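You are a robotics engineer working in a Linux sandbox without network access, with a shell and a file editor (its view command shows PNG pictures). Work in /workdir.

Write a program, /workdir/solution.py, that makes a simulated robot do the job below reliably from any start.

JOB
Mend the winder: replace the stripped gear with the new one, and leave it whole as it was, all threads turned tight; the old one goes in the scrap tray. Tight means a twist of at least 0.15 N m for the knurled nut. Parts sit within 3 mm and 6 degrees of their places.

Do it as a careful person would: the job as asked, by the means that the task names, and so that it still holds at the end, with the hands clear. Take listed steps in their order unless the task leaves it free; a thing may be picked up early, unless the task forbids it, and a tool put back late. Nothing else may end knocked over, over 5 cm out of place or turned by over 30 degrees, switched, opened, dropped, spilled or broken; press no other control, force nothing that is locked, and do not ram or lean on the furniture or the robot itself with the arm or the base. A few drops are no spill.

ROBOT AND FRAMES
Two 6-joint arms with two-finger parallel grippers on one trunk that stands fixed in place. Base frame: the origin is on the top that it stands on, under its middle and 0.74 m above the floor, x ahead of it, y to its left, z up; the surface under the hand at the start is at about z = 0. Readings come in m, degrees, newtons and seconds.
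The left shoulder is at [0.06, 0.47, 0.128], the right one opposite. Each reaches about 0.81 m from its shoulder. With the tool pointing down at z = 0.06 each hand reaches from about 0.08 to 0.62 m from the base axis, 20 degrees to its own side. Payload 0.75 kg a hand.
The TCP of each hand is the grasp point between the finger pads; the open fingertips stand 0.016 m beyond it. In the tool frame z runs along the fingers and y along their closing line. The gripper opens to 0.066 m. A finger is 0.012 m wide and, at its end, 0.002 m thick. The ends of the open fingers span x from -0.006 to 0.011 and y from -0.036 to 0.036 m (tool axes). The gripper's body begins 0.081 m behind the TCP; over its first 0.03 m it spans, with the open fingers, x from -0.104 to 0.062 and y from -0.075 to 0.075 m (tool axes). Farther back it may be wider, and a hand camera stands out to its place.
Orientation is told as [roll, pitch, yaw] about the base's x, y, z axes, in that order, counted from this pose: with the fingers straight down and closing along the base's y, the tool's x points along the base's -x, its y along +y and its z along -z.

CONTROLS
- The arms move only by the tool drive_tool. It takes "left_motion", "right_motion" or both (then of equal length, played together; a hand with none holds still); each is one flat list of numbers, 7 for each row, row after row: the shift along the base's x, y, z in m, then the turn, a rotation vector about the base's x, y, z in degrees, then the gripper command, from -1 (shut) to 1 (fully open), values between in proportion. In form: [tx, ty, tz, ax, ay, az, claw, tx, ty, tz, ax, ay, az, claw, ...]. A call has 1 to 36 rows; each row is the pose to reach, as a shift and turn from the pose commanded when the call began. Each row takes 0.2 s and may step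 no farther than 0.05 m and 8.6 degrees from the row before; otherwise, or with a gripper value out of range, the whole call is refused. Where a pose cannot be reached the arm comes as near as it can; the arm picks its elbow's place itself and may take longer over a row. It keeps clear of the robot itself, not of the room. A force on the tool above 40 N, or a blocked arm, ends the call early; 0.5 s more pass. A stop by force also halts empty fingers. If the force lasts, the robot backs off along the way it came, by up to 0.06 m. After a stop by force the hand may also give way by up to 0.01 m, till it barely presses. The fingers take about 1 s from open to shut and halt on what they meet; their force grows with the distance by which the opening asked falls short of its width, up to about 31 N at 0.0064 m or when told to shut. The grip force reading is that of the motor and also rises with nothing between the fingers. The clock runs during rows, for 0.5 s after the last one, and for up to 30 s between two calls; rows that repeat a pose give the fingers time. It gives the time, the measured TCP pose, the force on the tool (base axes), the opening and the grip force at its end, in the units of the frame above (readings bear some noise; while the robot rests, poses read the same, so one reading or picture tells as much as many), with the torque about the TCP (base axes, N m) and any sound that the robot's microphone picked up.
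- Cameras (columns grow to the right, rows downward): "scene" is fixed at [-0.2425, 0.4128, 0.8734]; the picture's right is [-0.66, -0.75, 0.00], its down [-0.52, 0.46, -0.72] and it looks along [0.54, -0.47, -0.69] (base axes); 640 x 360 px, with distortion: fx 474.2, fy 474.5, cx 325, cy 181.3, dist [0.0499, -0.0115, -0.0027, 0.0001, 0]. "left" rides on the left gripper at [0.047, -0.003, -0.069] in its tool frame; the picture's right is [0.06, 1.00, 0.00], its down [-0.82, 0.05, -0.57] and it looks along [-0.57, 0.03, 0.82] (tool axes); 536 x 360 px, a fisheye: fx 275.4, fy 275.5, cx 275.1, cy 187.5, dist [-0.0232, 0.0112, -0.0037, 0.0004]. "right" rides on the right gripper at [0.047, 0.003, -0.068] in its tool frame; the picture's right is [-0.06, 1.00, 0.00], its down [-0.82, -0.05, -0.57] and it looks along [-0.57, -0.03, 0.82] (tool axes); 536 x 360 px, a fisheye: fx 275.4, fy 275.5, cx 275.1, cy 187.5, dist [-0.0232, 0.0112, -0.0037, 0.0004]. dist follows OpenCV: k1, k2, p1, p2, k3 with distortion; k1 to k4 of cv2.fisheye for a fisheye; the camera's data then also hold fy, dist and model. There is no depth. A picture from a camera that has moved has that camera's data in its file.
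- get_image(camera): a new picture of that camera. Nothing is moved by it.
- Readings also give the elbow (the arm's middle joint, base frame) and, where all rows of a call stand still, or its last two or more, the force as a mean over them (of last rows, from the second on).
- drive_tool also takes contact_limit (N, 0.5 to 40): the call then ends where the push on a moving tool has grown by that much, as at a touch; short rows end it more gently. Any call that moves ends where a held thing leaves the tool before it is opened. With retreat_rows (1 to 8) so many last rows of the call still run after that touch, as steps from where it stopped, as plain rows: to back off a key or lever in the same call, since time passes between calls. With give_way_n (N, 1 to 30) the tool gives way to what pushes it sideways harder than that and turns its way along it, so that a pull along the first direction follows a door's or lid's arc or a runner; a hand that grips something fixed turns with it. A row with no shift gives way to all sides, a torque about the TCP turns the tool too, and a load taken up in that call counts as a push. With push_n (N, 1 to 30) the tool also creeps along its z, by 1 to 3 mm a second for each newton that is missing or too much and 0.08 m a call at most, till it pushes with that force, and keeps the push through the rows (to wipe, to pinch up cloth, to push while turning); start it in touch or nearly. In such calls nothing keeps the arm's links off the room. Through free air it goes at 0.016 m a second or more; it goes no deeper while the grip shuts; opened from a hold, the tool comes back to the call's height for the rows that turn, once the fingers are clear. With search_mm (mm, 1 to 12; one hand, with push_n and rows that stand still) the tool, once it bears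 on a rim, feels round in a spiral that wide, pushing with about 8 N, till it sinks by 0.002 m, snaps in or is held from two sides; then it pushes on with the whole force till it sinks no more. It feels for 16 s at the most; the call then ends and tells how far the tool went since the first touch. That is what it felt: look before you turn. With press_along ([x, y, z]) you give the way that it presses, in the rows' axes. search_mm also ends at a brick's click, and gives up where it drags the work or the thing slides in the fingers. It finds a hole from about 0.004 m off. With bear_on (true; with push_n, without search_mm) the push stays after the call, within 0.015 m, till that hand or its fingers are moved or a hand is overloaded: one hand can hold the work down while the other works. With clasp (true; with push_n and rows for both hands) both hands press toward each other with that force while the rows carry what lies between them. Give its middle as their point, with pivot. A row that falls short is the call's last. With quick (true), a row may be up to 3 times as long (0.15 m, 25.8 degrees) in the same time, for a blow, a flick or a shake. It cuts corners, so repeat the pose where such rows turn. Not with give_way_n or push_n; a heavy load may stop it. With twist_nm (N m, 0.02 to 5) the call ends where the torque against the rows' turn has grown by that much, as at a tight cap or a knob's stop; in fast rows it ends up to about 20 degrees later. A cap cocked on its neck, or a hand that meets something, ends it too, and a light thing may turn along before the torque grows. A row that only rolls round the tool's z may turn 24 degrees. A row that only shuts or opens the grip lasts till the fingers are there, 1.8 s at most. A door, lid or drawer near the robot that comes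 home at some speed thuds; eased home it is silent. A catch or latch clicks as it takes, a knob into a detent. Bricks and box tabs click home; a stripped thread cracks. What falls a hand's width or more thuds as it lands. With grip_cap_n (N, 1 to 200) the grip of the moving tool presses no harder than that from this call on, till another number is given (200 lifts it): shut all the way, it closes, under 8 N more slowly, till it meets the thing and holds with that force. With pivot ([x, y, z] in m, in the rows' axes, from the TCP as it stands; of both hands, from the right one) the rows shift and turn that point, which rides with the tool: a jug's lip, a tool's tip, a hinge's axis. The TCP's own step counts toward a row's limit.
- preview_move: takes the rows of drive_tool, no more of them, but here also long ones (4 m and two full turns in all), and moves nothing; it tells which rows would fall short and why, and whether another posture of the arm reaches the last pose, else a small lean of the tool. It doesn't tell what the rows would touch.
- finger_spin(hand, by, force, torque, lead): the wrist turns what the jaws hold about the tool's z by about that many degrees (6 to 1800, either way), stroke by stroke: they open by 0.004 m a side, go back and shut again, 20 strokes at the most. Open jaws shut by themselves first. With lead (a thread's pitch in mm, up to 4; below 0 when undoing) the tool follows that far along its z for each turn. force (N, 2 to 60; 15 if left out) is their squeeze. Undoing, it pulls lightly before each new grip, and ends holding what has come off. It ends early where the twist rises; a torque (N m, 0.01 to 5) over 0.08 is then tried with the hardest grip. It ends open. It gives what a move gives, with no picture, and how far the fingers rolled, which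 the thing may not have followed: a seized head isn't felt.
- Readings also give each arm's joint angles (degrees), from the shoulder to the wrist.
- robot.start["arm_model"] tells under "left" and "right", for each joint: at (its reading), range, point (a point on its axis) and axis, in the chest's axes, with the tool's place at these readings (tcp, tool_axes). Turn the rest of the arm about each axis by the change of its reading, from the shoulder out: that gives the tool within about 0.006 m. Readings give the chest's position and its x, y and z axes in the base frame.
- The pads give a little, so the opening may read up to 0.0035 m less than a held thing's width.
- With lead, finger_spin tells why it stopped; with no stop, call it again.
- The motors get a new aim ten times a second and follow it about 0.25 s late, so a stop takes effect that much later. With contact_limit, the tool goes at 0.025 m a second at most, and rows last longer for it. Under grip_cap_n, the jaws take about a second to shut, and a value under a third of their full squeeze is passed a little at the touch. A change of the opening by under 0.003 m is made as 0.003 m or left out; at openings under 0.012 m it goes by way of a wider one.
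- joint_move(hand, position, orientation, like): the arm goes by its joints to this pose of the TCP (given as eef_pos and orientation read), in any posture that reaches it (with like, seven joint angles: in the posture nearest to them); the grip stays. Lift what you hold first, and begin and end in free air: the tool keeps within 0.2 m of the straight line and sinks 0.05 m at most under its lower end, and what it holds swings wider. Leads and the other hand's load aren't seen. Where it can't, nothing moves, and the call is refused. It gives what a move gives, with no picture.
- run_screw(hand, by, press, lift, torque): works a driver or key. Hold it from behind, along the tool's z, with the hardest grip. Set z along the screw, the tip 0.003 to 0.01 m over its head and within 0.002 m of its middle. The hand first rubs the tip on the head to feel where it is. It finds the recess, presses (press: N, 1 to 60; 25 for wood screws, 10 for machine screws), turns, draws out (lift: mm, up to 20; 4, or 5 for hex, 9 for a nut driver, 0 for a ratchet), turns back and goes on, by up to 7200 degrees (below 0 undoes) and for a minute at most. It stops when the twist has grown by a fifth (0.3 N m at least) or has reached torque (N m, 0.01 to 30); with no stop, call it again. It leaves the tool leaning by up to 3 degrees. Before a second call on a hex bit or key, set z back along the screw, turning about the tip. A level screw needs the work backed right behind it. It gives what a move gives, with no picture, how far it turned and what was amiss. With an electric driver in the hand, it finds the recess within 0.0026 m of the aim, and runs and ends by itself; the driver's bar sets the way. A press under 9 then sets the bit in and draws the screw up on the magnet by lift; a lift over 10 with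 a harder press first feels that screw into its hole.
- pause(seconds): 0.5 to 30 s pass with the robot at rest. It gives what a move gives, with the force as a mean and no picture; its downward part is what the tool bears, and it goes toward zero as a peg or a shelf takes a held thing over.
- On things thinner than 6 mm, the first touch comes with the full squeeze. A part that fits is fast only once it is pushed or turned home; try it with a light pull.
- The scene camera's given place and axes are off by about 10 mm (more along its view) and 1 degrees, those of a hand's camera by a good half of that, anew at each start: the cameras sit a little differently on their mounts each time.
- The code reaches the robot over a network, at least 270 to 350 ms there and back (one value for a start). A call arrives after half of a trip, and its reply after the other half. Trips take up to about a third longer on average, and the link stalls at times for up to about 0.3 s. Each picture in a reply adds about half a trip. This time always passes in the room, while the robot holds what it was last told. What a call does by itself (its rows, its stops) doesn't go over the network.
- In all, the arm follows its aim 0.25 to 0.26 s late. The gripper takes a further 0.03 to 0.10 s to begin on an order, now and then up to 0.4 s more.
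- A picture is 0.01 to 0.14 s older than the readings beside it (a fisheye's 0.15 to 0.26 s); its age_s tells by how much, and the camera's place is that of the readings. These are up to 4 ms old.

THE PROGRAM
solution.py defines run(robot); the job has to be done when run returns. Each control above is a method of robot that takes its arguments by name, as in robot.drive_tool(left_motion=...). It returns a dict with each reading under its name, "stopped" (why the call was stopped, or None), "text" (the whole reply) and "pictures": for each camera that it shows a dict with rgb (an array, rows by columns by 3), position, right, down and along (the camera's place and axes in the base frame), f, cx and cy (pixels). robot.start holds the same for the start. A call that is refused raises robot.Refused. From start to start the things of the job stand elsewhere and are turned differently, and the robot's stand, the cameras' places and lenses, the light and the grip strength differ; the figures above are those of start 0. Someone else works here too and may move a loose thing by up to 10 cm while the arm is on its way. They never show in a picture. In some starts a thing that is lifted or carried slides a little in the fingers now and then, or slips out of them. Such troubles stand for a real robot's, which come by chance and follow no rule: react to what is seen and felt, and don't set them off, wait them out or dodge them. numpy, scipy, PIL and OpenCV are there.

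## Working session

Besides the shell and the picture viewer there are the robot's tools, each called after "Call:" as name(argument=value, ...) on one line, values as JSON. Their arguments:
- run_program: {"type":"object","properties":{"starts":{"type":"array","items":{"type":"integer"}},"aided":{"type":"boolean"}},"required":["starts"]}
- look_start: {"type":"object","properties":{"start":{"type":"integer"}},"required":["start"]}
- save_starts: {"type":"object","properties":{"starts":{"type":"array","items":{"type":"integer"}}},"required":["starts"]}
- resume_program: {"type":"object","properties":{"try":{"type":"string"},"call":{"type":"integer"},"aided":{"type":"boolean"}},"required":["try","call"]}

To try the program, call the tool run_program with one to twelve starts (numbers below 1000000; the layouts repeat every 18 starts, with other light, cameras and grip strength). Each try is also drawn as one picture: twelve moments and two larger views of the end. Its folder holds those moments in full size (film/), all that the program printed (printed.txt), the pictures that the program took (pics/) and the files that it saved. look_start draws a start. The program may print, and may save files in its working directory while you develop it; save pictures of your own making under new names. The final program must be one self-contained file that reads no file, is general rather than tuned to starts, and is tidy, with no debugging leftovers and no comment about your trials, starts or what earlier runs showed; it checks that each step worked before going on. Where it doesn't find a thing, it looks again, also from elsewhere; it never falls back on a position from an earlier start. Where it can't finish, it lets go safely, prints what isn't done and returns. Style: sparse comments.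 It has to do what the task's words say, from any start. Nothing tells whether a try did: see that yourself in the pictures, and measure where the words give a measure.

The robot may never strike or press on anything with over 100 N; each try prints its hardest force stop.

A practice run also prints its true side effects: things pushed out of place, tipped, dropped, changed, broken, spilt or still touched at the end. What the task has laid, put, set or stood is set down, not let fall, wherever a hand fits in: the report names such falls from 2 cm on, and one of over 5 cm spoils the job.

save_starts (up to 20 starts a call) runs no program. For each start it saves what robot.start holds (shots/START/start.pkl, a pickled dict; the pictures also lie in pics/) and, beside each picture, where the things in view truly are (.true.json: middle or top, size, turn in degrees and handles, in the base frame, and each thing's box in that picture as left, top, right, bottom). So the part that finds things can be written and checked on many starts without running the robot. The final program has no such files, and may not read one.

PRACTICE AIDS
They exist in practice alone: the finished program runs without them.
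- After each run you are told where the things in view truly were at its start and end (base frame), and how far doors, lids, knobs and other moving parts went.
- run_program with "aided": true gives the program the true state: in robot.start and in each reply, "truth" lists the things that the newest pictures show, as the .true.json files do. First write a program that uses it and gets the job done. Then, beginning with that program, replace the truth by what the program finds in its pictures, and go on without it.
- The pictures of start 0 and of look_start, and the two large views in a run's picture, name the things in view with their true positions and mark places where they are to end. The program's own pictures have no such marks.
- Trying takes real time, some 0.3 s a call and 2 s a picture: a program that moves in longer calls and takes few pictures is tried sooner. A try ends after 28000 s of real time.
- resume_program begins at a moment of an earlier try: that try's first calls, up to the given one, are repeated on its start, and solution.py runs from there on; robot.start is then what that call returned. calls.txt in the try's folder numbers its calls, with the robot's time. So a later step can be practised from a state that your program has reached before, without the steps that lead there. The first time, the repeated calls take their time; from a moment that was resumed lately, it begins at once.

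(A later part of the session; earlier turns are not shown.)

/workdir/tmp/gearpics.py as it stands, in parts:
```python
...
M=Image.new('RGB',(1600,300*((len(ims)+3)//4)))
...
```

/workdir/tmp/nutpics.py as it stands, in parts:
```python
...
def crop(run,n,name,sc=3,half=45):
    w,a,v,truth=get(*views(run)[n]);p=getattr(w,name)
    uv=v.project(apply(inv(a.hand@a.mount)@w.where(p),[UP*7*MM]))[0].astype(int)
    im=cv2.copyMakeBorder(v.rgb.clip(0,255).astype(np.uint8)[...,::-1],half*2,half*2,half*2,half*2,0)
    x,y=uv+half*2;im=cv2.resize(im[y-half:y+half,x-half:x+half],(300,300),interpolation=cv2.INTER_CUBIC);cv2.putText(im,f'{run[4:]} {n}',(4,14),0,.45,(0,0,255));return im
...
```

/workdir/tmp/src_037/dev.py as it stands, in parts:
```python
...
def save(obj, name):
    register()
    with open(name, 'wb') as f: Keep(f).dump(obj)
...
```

View /workdir/tmp/ends037.png

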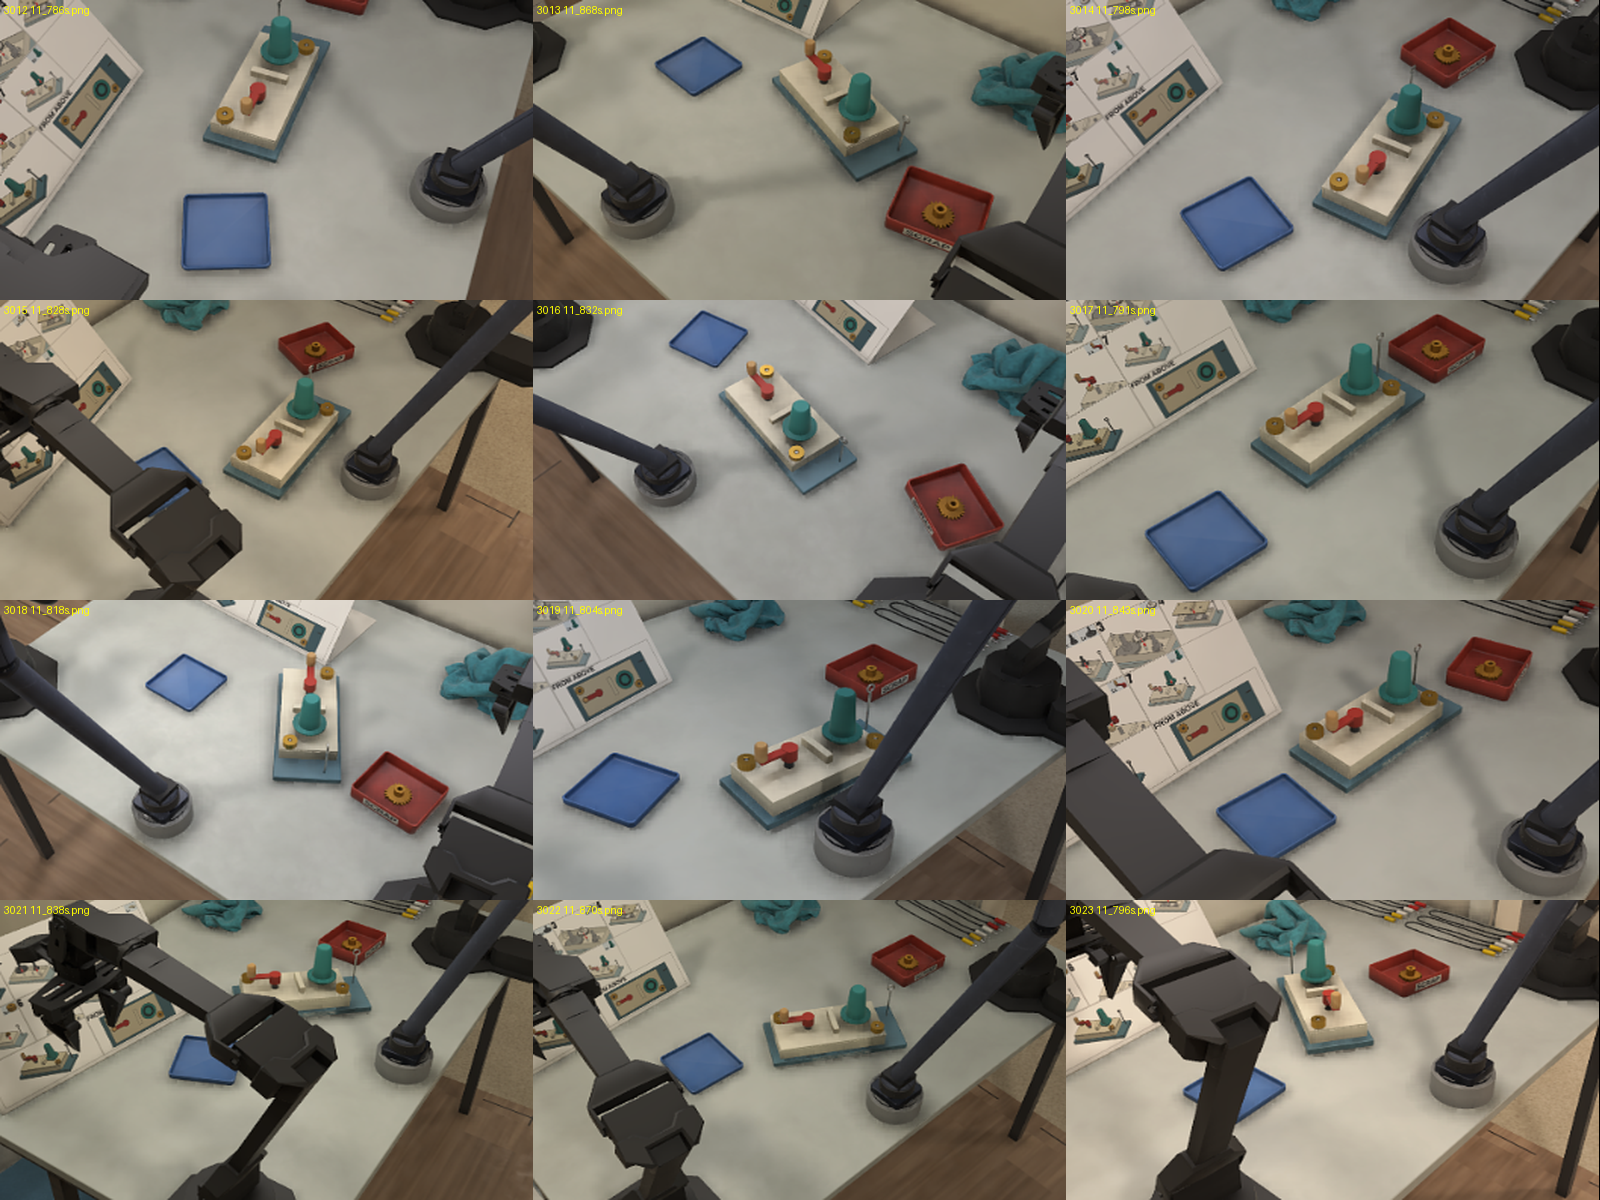

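View /workdir/tmp/gears037.png

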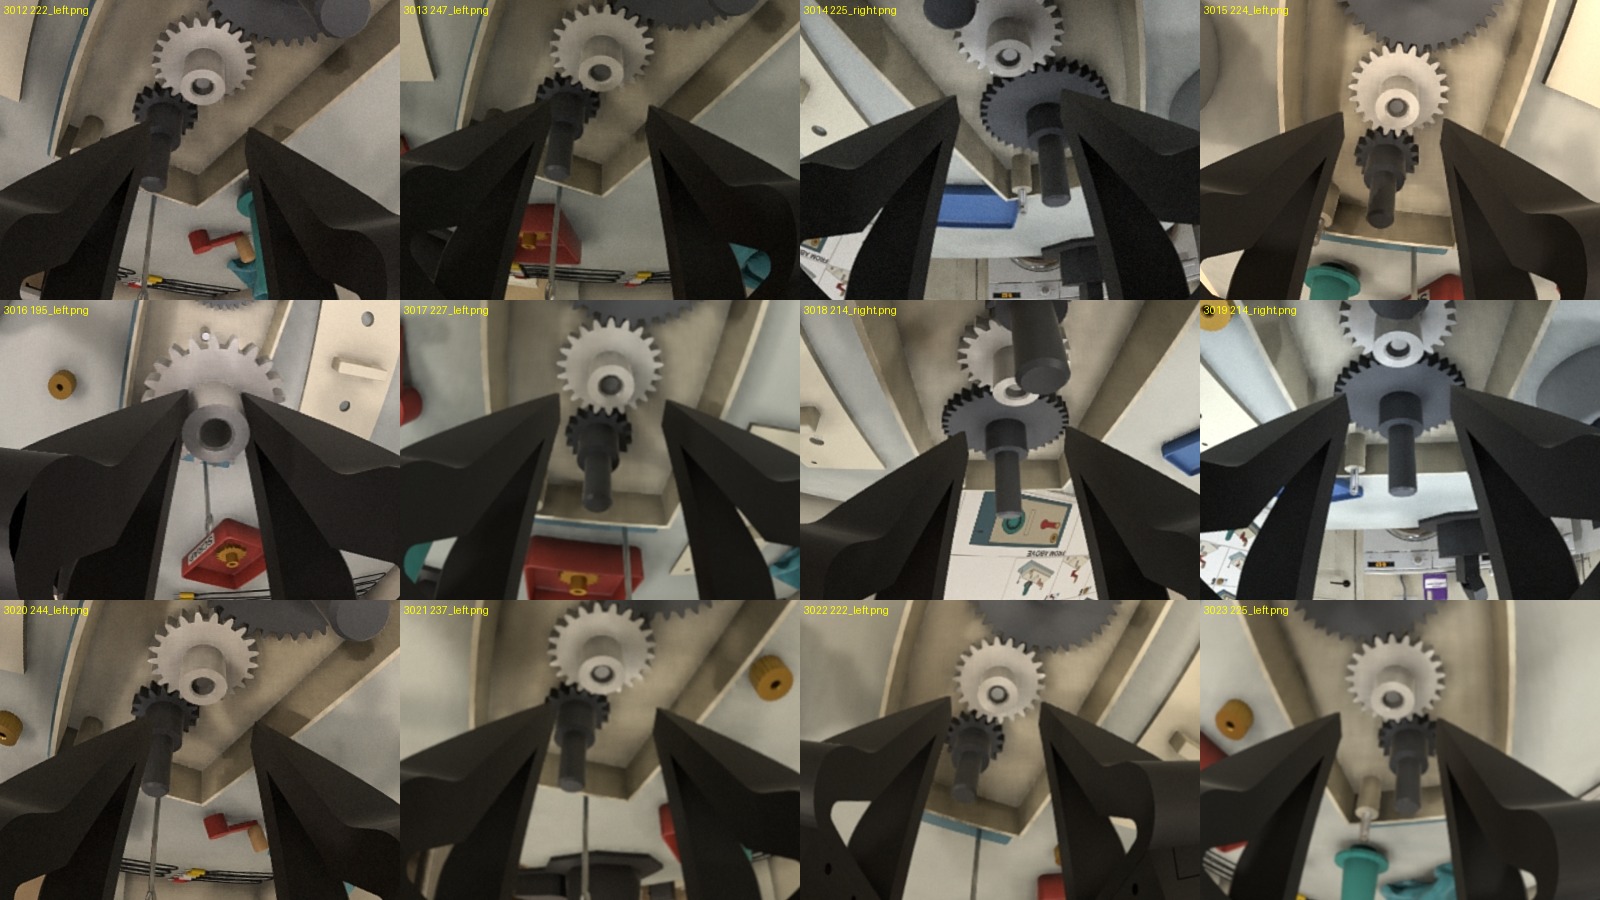

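```bash
cd /workdir; for d in runs/037_*; do echo -n "${d##*start}:$(grep -c finger_spin $d/calls.txt) "; done; echo; ls runs | sed 's/.*start//' | sort -n | uniq | awk '$1>=3000' | tr '\n' ' '; md5sum solution.py
```

```text
3012:2 3013:2 3014:2 3015:2 3016:2 3017:2 3018:3 3019:2 3020:2 3021:2 3022:3 3023:2 
3012 3013 3014 3015 3016 3017 3018 3019 3020 3021 3022 3023 7acfba0526d86d6d303db81937a6d6ca  solution.py
```

Call:
run_program(starts=[3024,3025,3026,3027,3028,3029,4003,4004,4009,4011,4012,4013])

```text
start 3024: the program ran to its end; ended at 841 s after 354 calls; force stops 0; side effects: none; picture: runs/038_start3024/film.png
truly, at the start (base frame, m): yarn winder middle [0.251, -0.088, 0.058], turned -58.0 degrees; crank gear middle [0.222, -0.042, 0.048], turned -58.0 degrees; new gear middle [0.31, 0.138, 0.017], turned -93.0 degrees; gear cover middle [0.243, -0.076, 0.055], turned -58.0 degrees; knurled nut middle [0.224, 0.018, 0.056], turned -58.0 degrees; knurled nut middle [0.263, -0.171, 0.056], turned -58.0 degrees; winder crank middle [0.21, -0.022, 0.089], turned -58.0 degrees; winding cone middle [0.273, -0.123, 0.103], turned -58.0 degrees; scrap tray inside top [0.279, -0.348, 0.004], turned -71.0 degrees; scrap tray middle [0.279, -0.348, 0.018], turned -71.0 degrees; yellow plug lead middle [0.354, -0.567, 0.002]; yellow plug middle [0.222, -0.553, 0.006], turned -130.0 degrees; yellow plug middle [0.222, -0.581, 0.006], turned 109.0 degrees; white plug lead middle [0.354, -0.615, 0.002]; white plug middle [0.222, -0.601, 0.006], turned 129.0 degrees; yellow plug middle [0.494, -0.553, 0.006], turned -130.0 degrees
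truly, at the end (base frame, m): yarn winder middle [0.25, -0.087, 0.058], turned -58.0 degrees; crank gear middle [0.222, -0.04, 0.048], turned -58.0 degrees; gear cover middle [0.242, -0.075, 0.055], turned -58.0 degrees; knurled nut middle [0.223, 0.02, 0.056], turned -115.0 degrees; knurled nut middle [0.263, -0.17, 0.056], turned -161.0 degrees; winder crank middle [0.21, -0.021, 0.089], turned -59.0 degrees; winding cone middle [0.272, -0.122, 0.103], turned -72.0 degrees; stripped gear middle [0.28, -0.349, 0.017], turned -148.0 degrees; scrap tray inside top [0.28, -0.348, 0.004], turned -71.0 degrees; scrap tray middle [0.28, -0.348, 0.018], turned -71.0 degrees; yellow plug middle [0.222, -0.553, 0.006], turned -130.0 degrees; yellow plug lead middle [0.354, -0.567, 0.002]; yellow plug middle [0.222, -0.581, 0.006], turned 109.0 degrees; white plug middle [0.222, -0.601, 0.006], turned 129.0 degrees; white plug lead middle [0.354, -0.615, 0.002]; white plug middle [0.222, -0.629, 0.006], turned 104.0 degrees
The winder is mended.

start 3025: the program ran to its end; ended at 809 s after 352 calls; force stops 0; side effects: none; picture: runs/038_start3025/film.png
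truly, at the start (base frame, m): yarn winder middle [0.241, -0.017, 0.058], turned -87.0 degrees; new gear middle [0.269, 0.234, 0.017], turned -120.0 degrees; gear cover middle [0.241, -0.002, 0.055], turned -87.0 degrees; knurled nut middle [0.269, 0.09, 0.056], turned -87.0 degrees; knurled nut middle [0.213, -0.095, 0.056], turned -87.0 degrees; winder crank middle [0.237, 0.061, 0.089], turned -87.0 degrees; winding cone middle [0.244, -0.058, 0.103], turned -87.0 degrees; scrap tray inside top [0.26, -0.335, 0.004], turned -109.0 degrees; scrap tray middle [0.26, -0.335, 0.018], turned -109.0 degrees; blue spares tray middle [0.269, 0.234, 0.007], turned -120.0 degrees; yellow plug middle [0.222, -0.503, 0.006], turned -130.0 degrees; yellow plug lead middle [0.354, -0.517, 0.002]; yellow plug middle [0.222, -0.531, 0.006], turned 109.0 degrees; white plug middle [0.222, -0.551, 0.006], turned 129.0 degrees; winder leaflet middle [0.589, 0.272, 0.133], turned -83.0 degrees; yellow plug middle [0.494, -0.503, 0.006], turned -130.0 degrees
truly, at the end (base frame, m): yarn winder middle [0.237, -0.012, 0.058], turned -84.0 degrees; spindle gear middle [0.241, -0.053, 0.044], turned -84.0 degrees; gear cover middle [0.236, 0.004, 0.055], turned -85.0 degrees; knurled nut middle [0.26, 0.096, 0.056], turned -163.0 degrees; knurled nut middle [0.212, -0.092, 0.056], turned -100.0 degrees; winder crank middle [0.229, 0.065, 0.089], turned -83.0 degrees; winding cone middle [0.241, -0.053, 0.103], turned -100.0 degrees; stripped gear middle [0.259, -0.336, 0.017], turned -146.0 degrees; scrap tray inside top [0.26, -0.335, 0.004], turned -109.0 degrees; yellow plug middle [0.222, -0.503, 0.006], turned -130.0 degrees; yellow plug lead middle [0.354, -0.517, 0.002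]; scrap tray middle [0.26, -0.335, 0.018], turned -109.0 degrees; yellow plug middle [0.222, -0.531, 0.006], turned 109.0 degrees; white plug middle [0.222, -0.551, 0.006], turned 129.0 degrees; white plug lead middle [0.354, -0.565, 0.002]; white plug middle [0.222, -0.579, 0.006], turned 104.0 degrees
The winder is mended.

start 3026: the program ran to its end; ended at 836 s after 357 calls; force stops 0; side effects: none; picture: runs/038_start3026/film.png
truly, at the start (base frame, m): yarn winder middle [0.25, -0.076, 0.058], turned -61.0 degrees; new gear middle [0.269, 0.159, 0.017], turned -89.0 degrees; gear cover middle [0.243, -0.063, 0.055], turned -61.0 degrees; knurled nut middle [0.228, 0.031, 0.056], turned -61.0 degrees; knurled nut middle [0.259, -0.16, 0.056], turned -61.0 degrees; winder crank middle [0.213, -0.009, 0.089], turned -61.0 degrees; winding cone middle [0.27, -0.112, 0.103], turned -61.0 degrees; scrap tray inside top [0.277, -0.337, 0.004], turned -102.0 degrees; scrap tray middle [0.277, -0.337, 0.018], turned -102.0 degrees; yellow plug lead middle [0.354, -0.567, 0.002]; yellow plug middle [0.494, -0.553, 0.006], turned -130.0 degrees; white plug lead middle [0.354, -0.615, 0.002]; yellow plug middle [0.222, -0.553, 0.006], turned -130.0 degrees; yellow plug middle [0.494, -0.581, 0.006], turned 109.0 degrees; white plug middle [0.494, -0.601, 0.006], turned 129.0 degrees; yellow plug middle [0.222, -0.581, 0.006], turned 109.0 degrees
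truly, at the end (base frame, m): yarn winder middle [0.248, -0.076, 0.058], turned -62.0 degrees; crank gear middle [0.222, -0.028, 0.048], turned -62.0 degrees; gear cover middle [0.241, -0.063, 0.055], turned -62.0 degrees; knurled nut middle [0.227, 0.032, 0.056], turned -131.0 degrees; knurled nut middle [0.255, -0.16, 0.056], turned -124.0 degrees; winder crank middle [0.211, -0.008, 0.089], turned -61.0 degrees; winding cone middle [0.267, -0.113, 0.103], turned -76.0 degrees; stripped gear middle [0.275, -0.342, 0.017], turned -147.0 degrees; scrap tray inside top [0.277, -0.337, 0.004], turned -102.0 degrees; scrap tray middle [0.277, -0.337, 0.018], turned -102.0 degrees; yellow plug middle [0.222, -0.553, 0.006], turned -130.0 degrees; yellow plug lead middle [0.354, -0.567, 0.002]; yellow plug middle [0.222, -0.581, 0.006], turned 109.0 degrees; white plug middle [0.222, -0.601, 0.006], turned 129.0 degrees; white plug lead middle [0.354, -0.615, 0.002]; white plug middle [0.222, -0.629, 0.006], turned 104.0 degrees
The winder is mended.

start 3027: the program ran to its end; ended at 840 s after 383 calls; force stops 0; side effects: none; picture: runs/038_start3027/film.png
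truly, at the start (base frame, m): yarn winder middle [0.333, -0.104, 0.058], turned -64.0 degrees; crank gear middle [0.309, -0.054, 0.048], turned -64.0 degrees; new gear middle [0.315, 0.205, 0.017], turned -113.0 degrees; gear cover middle [0.327, -0.09, 0.055], turned -64.0 degrees; knurled nut middle [0.318, 0.005, 0.056], turned -64.0 degrees; knurled nut middle [0.337, -0.188, 0.056], turned -64.0 degrees; winder crank middle [0.3, -0.034, 0.089], turned -64.0 degrees; winding cone middle [0.351, -0.141, 0.103], turned -64.0 degrees; scrap tray inside top [0.268, -0.376, 0.004], turned -78.0 degrees; scrap tray middle [0.268, -0.376, 0.018], turned -78.0 degrees; blue spares tray middle [0.315, 0.205, 0.007], turned -113.0 degrees; yellow plug middle [0.222, -0.553, 0.006], turned -130.0 degrees; winder leaflet middle [0.6, 0.275, 0.133], turned -86.0 degrees; yellow plug middle [0.222, -0.581, 0.006], turned 109.0 degrees; yellow plug lead middle [0.354, -0.567, 0.002]
truly, at the end (base frame, m): yarn winder middle [0.333, -0.104, 0.058], turned -65.0 degrees; crank gear middle [0.309, -0.054, 0.048], turned -64.0 degrees; spindle gear middle [0.35, -0.141, 0.044], turned -64.0 degrees; new gear middle [0.334, -0.107, 0.031], turned -113.0 degrees; gear cover middle [0.327, -0.091, 0.055], turned -65.0 degrees; knurled nut middle [0.318, 0.005, 0.056], turned -80.0 degrees; knurled nut middle [0.336, -0.187, 0.056], turned 40.0 degrees; winder crank middle [0.3, -0.034, 0.089], turned -65.0 degrees; winding cone middle [0.35, -0.141, 0.103], turned -34.0 degrees; stripped gear middle [0.265, -0.378, 0.017], turned -147.0 degrees; scrap tray inside top [0.268, -0.376, 0.004], turned -78.0 degrees; scrap tray middle [0.268, -0.376, 0.018], turned -78.0 degrees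; yellow plug middle [0.222, -0.553, 0.006], turned -130.0 degrees; yellow plug lead middle [0.354, -0.567, 0.002]; yellow plug middle [0.222, -0.581, 0.006], turned 109.0 degrees; white plug middle [0.222, -0.601, 0.006], turned 129.0 degrees
Setback: stopped in row 4 (right hand): the held thing left the tool; the commanded pose is now the measured one.
The winder is mended.

start 3028: the program ran to its end; ended at 804 s after 352 calls; force stops 0; side effects: none; picture: runs/038_start3028/film.png
truly, at the start (base frame, m): yarn winder middle [0.253, -0.11, 0.058], turned -121.0 degrees; crank gear middle [0.281, -0.063, 0.048], turned -121.0 degrees; new gear middle [0.268, 0.206, 0.017], turned -65.0 degrees; gear cover middle [0.26, -0.098, 0.055], turned -121.0 degrees; knurled nut middle [0.334, -0.037, 0.056], turned -121.0 degrees; knurled nut middle [0.185, -0.16, 0.056], turned -121.0 degrees; winder crank middle [0.292, -0.044, 0.089], turned -121.0 degrees; winding cone middle [0.232, -0.146, 0.103], turned -121.0 degrees; scrap tray inside top [0.291, -0.38, 0.004], turned -128.0 degrees; scrap tray middle [0.291, -0.38, 0.018], turned -128.0 degrees; yellow plug middle [0.222, -0.553, 0.006], turned -130.0 degrees; yellow plug lead middle [0.354, -0.567, 0.002]; yellow plug middle [0.222, -0.581, 0.006], turned 109.0 degrees; white plug middle [0.222, -0.601, 0.006], turned 129.0 degrees; white plug lead middle [0.354, -0.615, 0.002]; white plug middle [0.222, -0.629, 0.006], turned 104.0 degrees
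truly, at the end (base frame, m): yarn winder middle [0.253, -0.111, 0.058], turned -121.0 degrees; crank gear middle [0.281, -0.063, 0.048], turned -121.0 degrees; spindle gear middle [0.232, -0.146, 0.044], turned -120.0 degrees; new gear middle [0.251, -0.114, 0.031], turned -104.0 degrees; gear cover middle [0.261, -0.098, 0.055], turned -121.0 degrees; knurled nut middle [0.335, -0.038, 0.056], turned -32.0 degrees; knurled nut middle [0.185, -0.16, 0.056], turned -26.0 degrees; winder crank middle [0.293, -0.044, 0.089], turned -121.0 degrees; winding cone middle [0.232, -0.146, 0.103], turned -136.0 degrees; stripped gear middle [0.294, -0.38, 0.017], turned -140.0 degrees; scrap tray inside top [0.291, -0.38, 0.004], turned -128.0 degrees; scrap tray middle [0.291, -0.38, 0.018], turned -128.0 degrees; yellow plug middle [0.222, -0.553, 0.006], turned -130.0 degrees; yellow plug lead middle [0.354, -0.567, 0.002]; yellow plug middle [0.222, -0.581, 0.006], turned 109.0 degrees; white plug middle [0.222, -0.601, 0.006], turned 129.0 degrees
The winder is mended.

start 3029: the program ran to its end; ended at 732 s after 344 calls; force stops 0; side effects: none; picture: runs/038_start3029/film.png
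truly, at the start (base frame, m): yarn winder middle [0.194, -0.085, 0.058], turned -125.0 degrees; crank gear middle [0.226, -0.04, 0.048], turned -125.0 degrees; new gear middle [0.31, 0.157, 0.017], turned -119.0 degrees; gear cover middle [0.203, -0.073, 0.055], turned -125.0 degrees; knurled nut middle [0.282, -0.018, 0.056], turned -125.0 degrees; knurled nut middle [0.123, -0.129, 0.056], turned -125.0 degrees; winder crank middle [0.239, -0.022, 0.089], turned -125.0 degrees; winding cone middle [0.17, -0.119, 0.103], turned -125.0 degrees; scrap tray inside top [0.276, -0.35, 0.004], turned -73.0 degrees; scrap tray middle [0.276, -0.35, 0.018], turned -73.0 degrees; yellow plug middle [0.222, -0.553, 0.006], turned -130.0 degrees; yellow plug lead middle [0.354, -0.567, 0.002]; yellow plug middle [0.222, -0.581, 0.006], turned 109.0 degrees; white plug middle [0.222, -0.601, 0.006], turned 129.0 degrees; white plug lead middle [0.354, -0.615, 0.002]; white plug middle [0.222, -0.629, 0.006], turned 104.0 degrees
truly, at the end (base frame, m): yarn winder middle [0.194, -0.086, 0.058], turned -125.0 degrees; crank gear middle [0.226, -0.041, 0.048], turned -125.0 degrees; spindle gear middle [0.171, -0.12, 0.044], turned -124.0 degrees; new gear middle [0.192, -0.089, 0.031], turned -158.0 degrees; gear cover middle [0.203, -0.075, 0.055], turned -125.0 degrees; knurled nut middle [0.282, -0.019, 0.056], turned -138.0 degrees; knurled nut middle [0.123, -0.13, 0.056], turned 179.0 degrees; winder crank middle [0.239, -0.023, 0.089], turned -125.0 degrees; winding cone middle [0.171, -0.12, 0.103], turned -124.0 degrees; stripped gear middle [0.276, -0.349, 0.017], turned -148.0 degrees; scrap tray inside top [0.276, -0.349, 0.004], turned -73.0 degrees; scrap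 tray middle [0.276, -0.349, 0.018], turned -73.0 degrees; yellow plug middle [0.222, -0.553, 0.006], turned -130.0 degrees; yellow plug lead middle [0.354, -0.567, 0.002]; yellow plug middle [0.222, -0.581, 0.006], turned 109.0 degrees; white plug middle [0.222, -0.601, 0.006], turned 129.0 degrees
The winder is mended.

start 4003: the program ran to its end; ended at 1004 s after 472 calls; force stops 0; side effects: none; picture: runs/038_start4003/film.png
truly, at the start (base frame, m): yarn winder middle [0.351, -0.094, 0.058], turned -112.0 degrees; crank gear middle [0.372, -0.043, 0.048], turned -112.0 degrees; new gear middle [0.282, 0.178, 0.017], turned -94.0 degrees; gear cover middle [0.357, -0.08, 0.055], turned -112.0 degrees; knurled nut middle [0.422, -0.009, 0.056], turned -112.0 degrees; knurled nut middle [0.291, -0.152, 0.056], turned -112.0 degrees; winder crank middle [0.381, -0.022, 0.089], turned -112.0 degrees; winding cone middle [0.336, -0.131, 0.103], turned -112.0 degrees; scrap tray inside top [0.285, -0.334, 0.004], turned -75.0 degrees; scrap tray middle [0.285, -0.334, 0.018], turned -75.0 degrees; yellow plug lead middle [0.354, -0.567, 0.002]; yellow plug middle [0.222, -0.553, 0.006], turned -130.0 degrees; yellow plug middle [0.222, -0.581, 0.006], turned 109.0 degrees; white plug lead middle [0.354, -0.615, 0.002]; white plug middle [0.222, -0.601, 0.006], turned 129.0 degrees; yellow plug middle [0.494, -0.553, 0.006], turned -130.0 degrees
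truly, at the end (base frame, m): yarn winder middle [0.34, -0.086, 0.058], turned -98.0 degrees; crank gear middle [0.348, -0.031, 0.048], turned -99.0 degrees; spindle gear middle [0.335, -0.127, 0.044], turned -101.0 degrees; gear cover middle [0.343, -0.072, 0.055], turned -97.0 degrees; knurled nut middle [0.387, 0.013, 0.056], turned -156.0 degrees; knurled nut middle [0.297, -0.158, 0.056], turned 158.0 degrees; winder crank middle [0.351, -0.009, 0.089], turned -98.0 degrees; winding cone middle [0.335, -0.127, 0.103], turned -67.0 degrees; stripped gear middle [0.285, -0.336, 0.017], turned -164.0 degrees; scrap tray inside top [0.285, -0.334, 0.004], turned -75.0 degrees; scrap tray middle [0.285, -0.334, 0.018], turned -75.0 degrees; yellow plug middle [0.222, -0.553, 0.006], turned -130.0 degrees; yellow plug lead middle [0.354, -0.567, 0.002]; yellow plug middle [0.222, -0.581, 0.006], turned 109.0 degrees; white plug middle [0.222, -0.601, 0.006], turned 129.0 degrees; white plug lead middle [0.354, -0.615, 0.002]
Setback: stopped in row 4 (left hand): the held thing left the tool; the commanded pose is now the measured one.
Setback: stopped in row 10 (left hand): the held thing left the tool; the commanded pose is now the measured one.
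The winder is mended.

start 4004: the program ran to its end; ended at 873 s after 368 calls; force stops 0; side effects: none; picture: runs/038_start4004/film.png
truly, at the start (base frame, m): yarn winder middle [0.16, -0.075, 0.058], turned -76.0 degrees; crank gear middle [0.147, -0.022, 0.048], turned -76.0 degrees; new gear middle [0.243, 0.162, 0.017], turned -102.0 degrees; gear cover middle [0.156, -0.061, 0.055], turned -76.0 degrees; knurled nut middle [0.167, 0.035, 0.056], turned -76.0 degrees; knurled nut middle [0.146, -0.158, 0.056], turned -76.0 degrees; winder crank middle [0.141, 0.0, 0.089], turned -76.0 degrees; winding cone middle [0.169, -0.115, 0.103], turned -76.0 degrees; scrap tray inside top [0.243, -0.338, 0.004], turned -95.0 degrees; scrap tray middle [0.243, -0.338, 0.018], turned -95.0 degrees; winder leaflet middle [0.536, 0.202, 0.133], turned -80.0 degrees; yellow plug middle [0.172, -0.553, 0.006], turned -130.0 degrees; yellow plug lead middle [0.304, -0.567, 0.002]; yellow plug middle [0.172, -0.581, 0.006], turned 109.0 degrees; blue spares tray middle [0.243, 0.162, 0.007], turned -102.0 degrees
truly, at the end (base frame, m): yarn winder middle [0.16, -0.075, 0.058], turned -77.0 degrees; crank gear middle [0.147, -0.022, 0.048], turned -76.0 degrees; new gear middle [0.16, -0.079, 0.031], turned -76.0 degrees; gear cover middle [0.156, -0.061, 0.055], turned -77.0 degrees; knurled nut middle [0.167, 0.034, 0.056], turned -119.0 degrees; knurled nut middle [0.145, -0.158, 0.056], turned 19.0 degrees; winder crank middle [0.142, 0.0, 0.089], turned -77.0 degrees; winding cone middle [0.169, -0.116, 0.103], turned -46.0 degrees; stripped gear middle [0.243, -0.34, 0.017], turned -130.0 degrees; scrap tray inside top [0.244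, -0.337, 0.004], turned -95.0 degrees; scrap tray middle [0.244, -0.337, 0.018], turned -95.0 degrees; yellow plug lead middle [0.304, -0.567, 0.002]; yellow plug middle [0.172, -0.553, 0.006], turned -130.0 degrees; white plug lead middle [0.304, -0.615, 0.002]; yellow plug middle [0.444, -0.553, 0.006], turned -130.0 degrees; yellow plug middle [0.172, -0.581, 0.006], turned 109.0 degrees
Setback: stopped in row 8 (right hand): the held thing left the tool; the commanded pose is now the measured one.
The winder is mended.

start 4009: the program ran to its end; ended at 833 s after 386 calls; force stops 0; side effects: none; picture: runs/038_start4009/film.png
truly, at the start (base frame, m): yarn winder middle [0.141, -0.078, 0.058], turned -96.0 degrees; crank gear middle [0.147, -0.023, 0.048], turned -96.0 degrees; new gear middle [0.296, 0.159, 0.017], turned -68.0 degrees; gear cover middle [0.142, -0.063, 0.055], turned -96.0 degrees; knurled nut middle [0.184, 0.024, 0.056], turned -96.0 degrees; knurled nut middle [0.1, -0.151, 0.056], turned -96.0 degrees; winder crank middle [0.149, -0.001, 0.089], turned -96.0 degrees; winding cone middle [0.137, -0.118, 0.103], turned -96.0 degrees; scrap tray inside top [0.272, -0.341, 0.004], turned -91.0 degrees; scrap tray middle [0.272, -0.341, 0.018], turned -91.0 degrees; yellow plug lead middle [0.354, -0.567, 0.002]; yellow plug middle [0.222, -0.553, 0.006], turned -130.0 degrees; yellow plug middle [0.222, -0.581, 0.006], turned 109.0 degrees; white plug lead middle [0.354, -0.615, 0.002]; white plug middle [0.222, -0.601, 0.006], turned 129.0 degrees; white plug middle [0.222, -0.629, 0.006], turned 104.0 degrees
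truly, at the end (base frame, m): yarn winder middle [0.141, -0.079, 0.058], turned -95.0 degrees; new gear middle [0.141, -0.082, 0.031], turned -63.0 degrees; gear cover middle [0.143, -0.064, 0.055], turned -95.0 degrees; knurled nut middle [0.184, 0.022, 0.056], turned -151.0 degrees; knurled nut middle [0.101, -0.153, 0.056], turned -57.0 degrees; winder crank middle [0.149, -0.002, 0.089], turned -96.0 degrees; winding cone middle [0.137, -0.12, 0.103], turned -49.0 degrees; stripped gear middle [0.273, -0.342, 0.017], turned -149.0 degrees; scrap tray inside top [0.273, -0.341, 0.004], turned -91.0 degrees; scrap tray middle [0.273, -0.341, 0.018], turned -91.0 degrees; yellow plug middle [0.222, -0.553, 0.006], turned -130.0 degrees; yellow plug lead middle [0.354, -0.567, 0.002]; yellow plug middle [0.222, -0.581, 0.006], turned 109.0 degrees; white plug middle [0.222, -0.601, 0.006], turned 129.0 degrees; white plug lead middle [0.354, -0.615, 0.002]; white plug middle [0.222, -0.629, 0.006], turned 104.0 degrees
Setback: stopped in row 8 (right hand): the held thing left the tool; the commanded pose is now the measured one.
The winder is mended.

start 4011: the program ran to its end; ended at 827 s after 358 calls; force stops 0; side effects: none; picture: runs/038_start4011/film.png
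truly, at the start (base frame, m): yarn winder middle [0.261, -0.077, 0.058], turned -138.0 degrees; crank gear middle [0.302, -0.04, 0.048], turned -138.0 degrees; new gear middle [0.305, 0.186, 0.017], turned -67.0 degrees; gear cover middle [0.272, -0.067, 0.055], turned -138.0 degrees; knurled nut middle [0.361, -0.031, 0.056], turned -138.0 degrees; knurled nut middle [0.182, -0.104, 0.056], turned -138.0 degrees; winder crank middle [0.319, -0.025, 0.089], turned -138.0 degrees; winding cone middle [0.231, -0.104, 0.103], turned -138.0 degrees; scrap tray inside top [0.273, -0.34, 0.004], turned -94.0 degrees; scrap tray middle [0.273, -0.34, 0.018], turned -94.0 degrees; winder leaflet middle [0.561, 0.268, 0.133], turned -101.0 degrees; yellow plug middle [0.222, -0.553, 0.006], turned -130.0 degrees; yellow plug lead middle [0.354, -0.567, 0.002]; yellow plug middle [0.222, -0.581, 0.006], turned 109.0 degrees; blue spares tray middle [0.305, 0.186, 0.007], turned -67.0 degrees; white plug middle [0.222, -0.601, 0.006], turned 129.0 degrees
truly, at the end (base frame, m): yarn winder middle [0.262, -0.08, 0.058], turned -137.0 degrees; crank gear middle [0.302, -0.042, 0.048], turned -136.0 degrees; spindle gear middle [0.231, -0.108, 0.044], turned -137.0 degrees; new gear middle [0.26, -0.081, 0.031], turned -121.0 degrees; gear cover middle [0.272, -0.07, 0.055], turned -137.0 degrees; knurled nut middle [0.361, -0.032, 0.056], turned 160.0 degrees; knurled nut middle [0.183, -0.108, 0.056], turned 132.0 degrees; winder crank middle [0.318, -0.027, 0.089], turned -137.0 degrees; winding cone middle [0.231, -0.108, 0.103], turned -138.0 degrees; stripped gear middle [0.273, -0.34, 0.017], turned -148.0 degrees; scrap tray inside top [0.274, -0.34, 0.004],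 turned -94.0 degrees; scrap tray middle [0.274, -0.34, 0.018], turned -94.0 degrees; yellow plug middle [0.222, -0.553, 0.006], turned -130.0 degrees; yellow plug lead middle [0.354, -0.567, 0.002]; yellow plug middle [0.222, -0.581, 0.006], turned 109.0 degrees; white plug middle [0.222, -0.601, 0.006], turned 129.0 degrees
The winder is mended.

start 4012: the program ran to its end; ended at 817 s after 353 calls; force stops 0; side effects: none; picture: runs/038_start4012/film.png
truly, at the start (base frame, m): yarn winder middle [0.198, -0.039, 0.058], turned -119.0 degrees; crank gear middle [0.225, 0.01, 0.048], turned -119.0 degrees; new gear middle [0.314, 0.205, 0.017], turned -92.0 degrees; gear cover middle [0.205, -0.025, 0.055], turned -119.0 degrees; knurled nut middle [0.278, 0.037, 0.056], turned -119.0 degrees; knurled nut middle [0.132, -0.09, 0.056], turned -119.0 degrees; winder crank middle [0.235, 0.029, 0.089], turned -119.0 degrees; winding cone middle [0.178, -0.075, 0.103], turned -119.0 degrees; scrap tray inside top [0.261, -0.333, 0.004], turned -93.0 degrees; scrap tray middle [0.261, -0.333, 0.018], turned -93.0 degrees; yellow plug lead middle [0.354, -0.517, 0.002]; yellow plug middle [0.222, -0.503, 0.006], turned -130.0 degrees; yellow plug middle [0.222, -0.531, 0.006], turned 109.0 degrees; white plug lead middle [0.354, -0.565, 0.002]; white plug middle [0.222, -0.551, 0.006], turned 129.0 degrees; yellow plug middle [0.494, -0.503, 0.006], turned -130.0 degrees
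truly, at the end (base frame, m): yarn winder middle [0.199, -0.038, 0.058], turned -118.0 degrees; crank gear middle [0.225, 0.01, 0.048], turned -118.0 degrees; spindle gear middle [0.179, -0.075, 0.044], turned -118.0 degrees; new gear middle [0.198, -0.041, 0.031], turned -3.0 degrees; gear cover middle [0.206, -0.026, 0.055], turned -118.0 degrees; knurled nut middle [0.278, 0.039, 0.056], turned -8.0 degrees; knurled nut middle [0.133, -0.09, 0.056], turned -63.0 degrees; winder crank middle [0.235, 0.03, 0.089], turned -118.0 degrees; winding cone middle [0.179, -0.075, 0.103], turned -70.0 degrees; stripped gear middle [0.26, -0.335, 0.017], turned -130.0 degrees; scrap tray inside top [0.261, -0.333, 0.004], turned -93.0 degrees; yellow plug middle [0.222, -0.503, 0.006], turned -130.0 degrees; yellow plug lead middle [0.354, -0.517, 0.002]; scrap tray middle [0.261, -0.333, 0.018], turned -93.0 degrees; yellow plug middle [0.222, -0.531, 0.006], turned 109.0 degrees; white plug middle [0.222, -0.551, 0.006], turned 129.0 degrees
The winder is mended.

start 4013: the program ran to its end; ended at 845 s after 363 calls; force stops 0; side effects: none; picture: runs/038_start4013/film.png
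truly, at the start (base frame, m): yarn winder middle [0.327, -0.026, 0.058], turned -32.0 degrees; crank gear middle [0.28, 0.003, 0.048], turned -32.0 degrees; new gear middle [0.26, 0.25, 0.017], turned -88.0 degrees; gear cover middle [0.314, -0.018, 0.055], turned -32.0 degrees; knurled nut middle [0.255, 0.058, 0.056], turned -32.0 degrees; knurled nut middle [0.375, -0.094, 0.056], turned -32.0 degrees; winder crank middle [0.261, 0.015, 0.089], turned -32.0 degrees; winding cone middle [0.362, -0.047, 0.103], turned -32.0 degrees; scrap tray inside top [0.286, -0.246, 0.004], turned -100.0 degrees; scrap tray middle [0.286, -0.246, 0.018], turned -100.0 degrees; blue spares tray middle [0.26, 0.25, 0.007], turned -88.0 degrees; yellow plug middle [0.222, -0.453, 0.006], turned -130.0 degrees; yellow plug lead middle [0.354, -0.467, 0.002]; winder leaflet middle [0.606, 0.221, 0.133], turned -86.0 degrees; yellow plug middle [0.222, -0.481, 0.006], turned 109.0 degrees; teal t-shirt middle [0.619, -0.212, 0.03], its own corners (two of the hem, then the upper outer ends) [[0.627, -0.251, 0.004], [0.572, -0.238, 0.001], [0.615, -0.15, 0.001], [0.685, -0.275, 0.001]], the middle of its top edge [0.661, -0.215, 0.003], 20% lying open
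truly, at the end (base frame, m): yarn winder middle [0.323, -0.029, 0.058], turned -35.0 degrees; crank gear middle [0.278, 0.003, 0.048], turned -35.0 degrees; spindle gear middle [0.357, -0.052, 0.044], turned -36.0 degrees; gear cover middle [0.311, -0.02, 0.055], turned -35.0 degrees; knurled nut middle [0.256, 0.058, 0.056], turned -66.0 degrees; knurled nut middle [0.367, -0.1, 0.056], turned 159.0 degrees; winder crank middle [0.26, 0.016, 0.089], turned -35.0 degrees; winding cone middle [0.357, -0.052, 0.103], turned -4.0 degrees; stripped gear middle [0.286, -0.248, 0.017], turned -131.0 degrees; scrap tray inside top [0.286, -0.246, 0.004], turned -100.0 degrees; yellow plug middle [0.222, -0.453, 0.006], turned -130.0 degrees; yellow plug middle [0.222, -0.481, 0.006], turned 109.0 degrees; yellow plug lead middle [0.354, -0.467, 0.002]; white plug middle [0.222, -0.501, 0.006], turned 129.0 degrees; white plug lead middle [0.354, -0.515, 0.002]; white plug middle [0.222, -0.529, 0.006], turned 104.0 degrees
The winder is mended.
```

```bash
cd /workdir; export PYTHONPATH=$PYTHONPATH:tmp; python tmp/gearpics.py 038 | head
python - <<'E'
import glob
from PIL import Image, ImageDraw
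ds=sorted(glob.glob('runs/038_*')); M=Image.new('RGB',(1600,4*300))
for k,d in enumerate(ds):
    f=sorted(glob.glob(d+'/film/*'))[-1]
    im=Image.open(f).convert('RGB'); w,h=im.size
    im=im.crop((int(.22*w),int(.3*h),int(.84*w),int(.92*h))).resize((533,300),Image.LANCZOS)
    ImageDraw.Draw(im).text((4,4),d[-4:]+' '+f.split('/')[-1],fill='yellow'); M.paste(im,(533*(k%3),300*(k//3)))
M.save('tmp/ends038.png')
E
for d in runs/038_*; do echo -n "${d##*start}:$(grep -c finger_spin $d/calls.txt) "; done; echo
for n in 3027 4003 4004 4009; do echo $n $(ls runs/038_start$n/pics/*.png | wc -l); done
```

```text
3024:2 3025:2 3026:2 3027:2 3028:2 3029:2 4003:2 4004:2 4009:2 4011:2 4012:2 4013:2 
3027 134
4003 154
4004 134
4009 141
```

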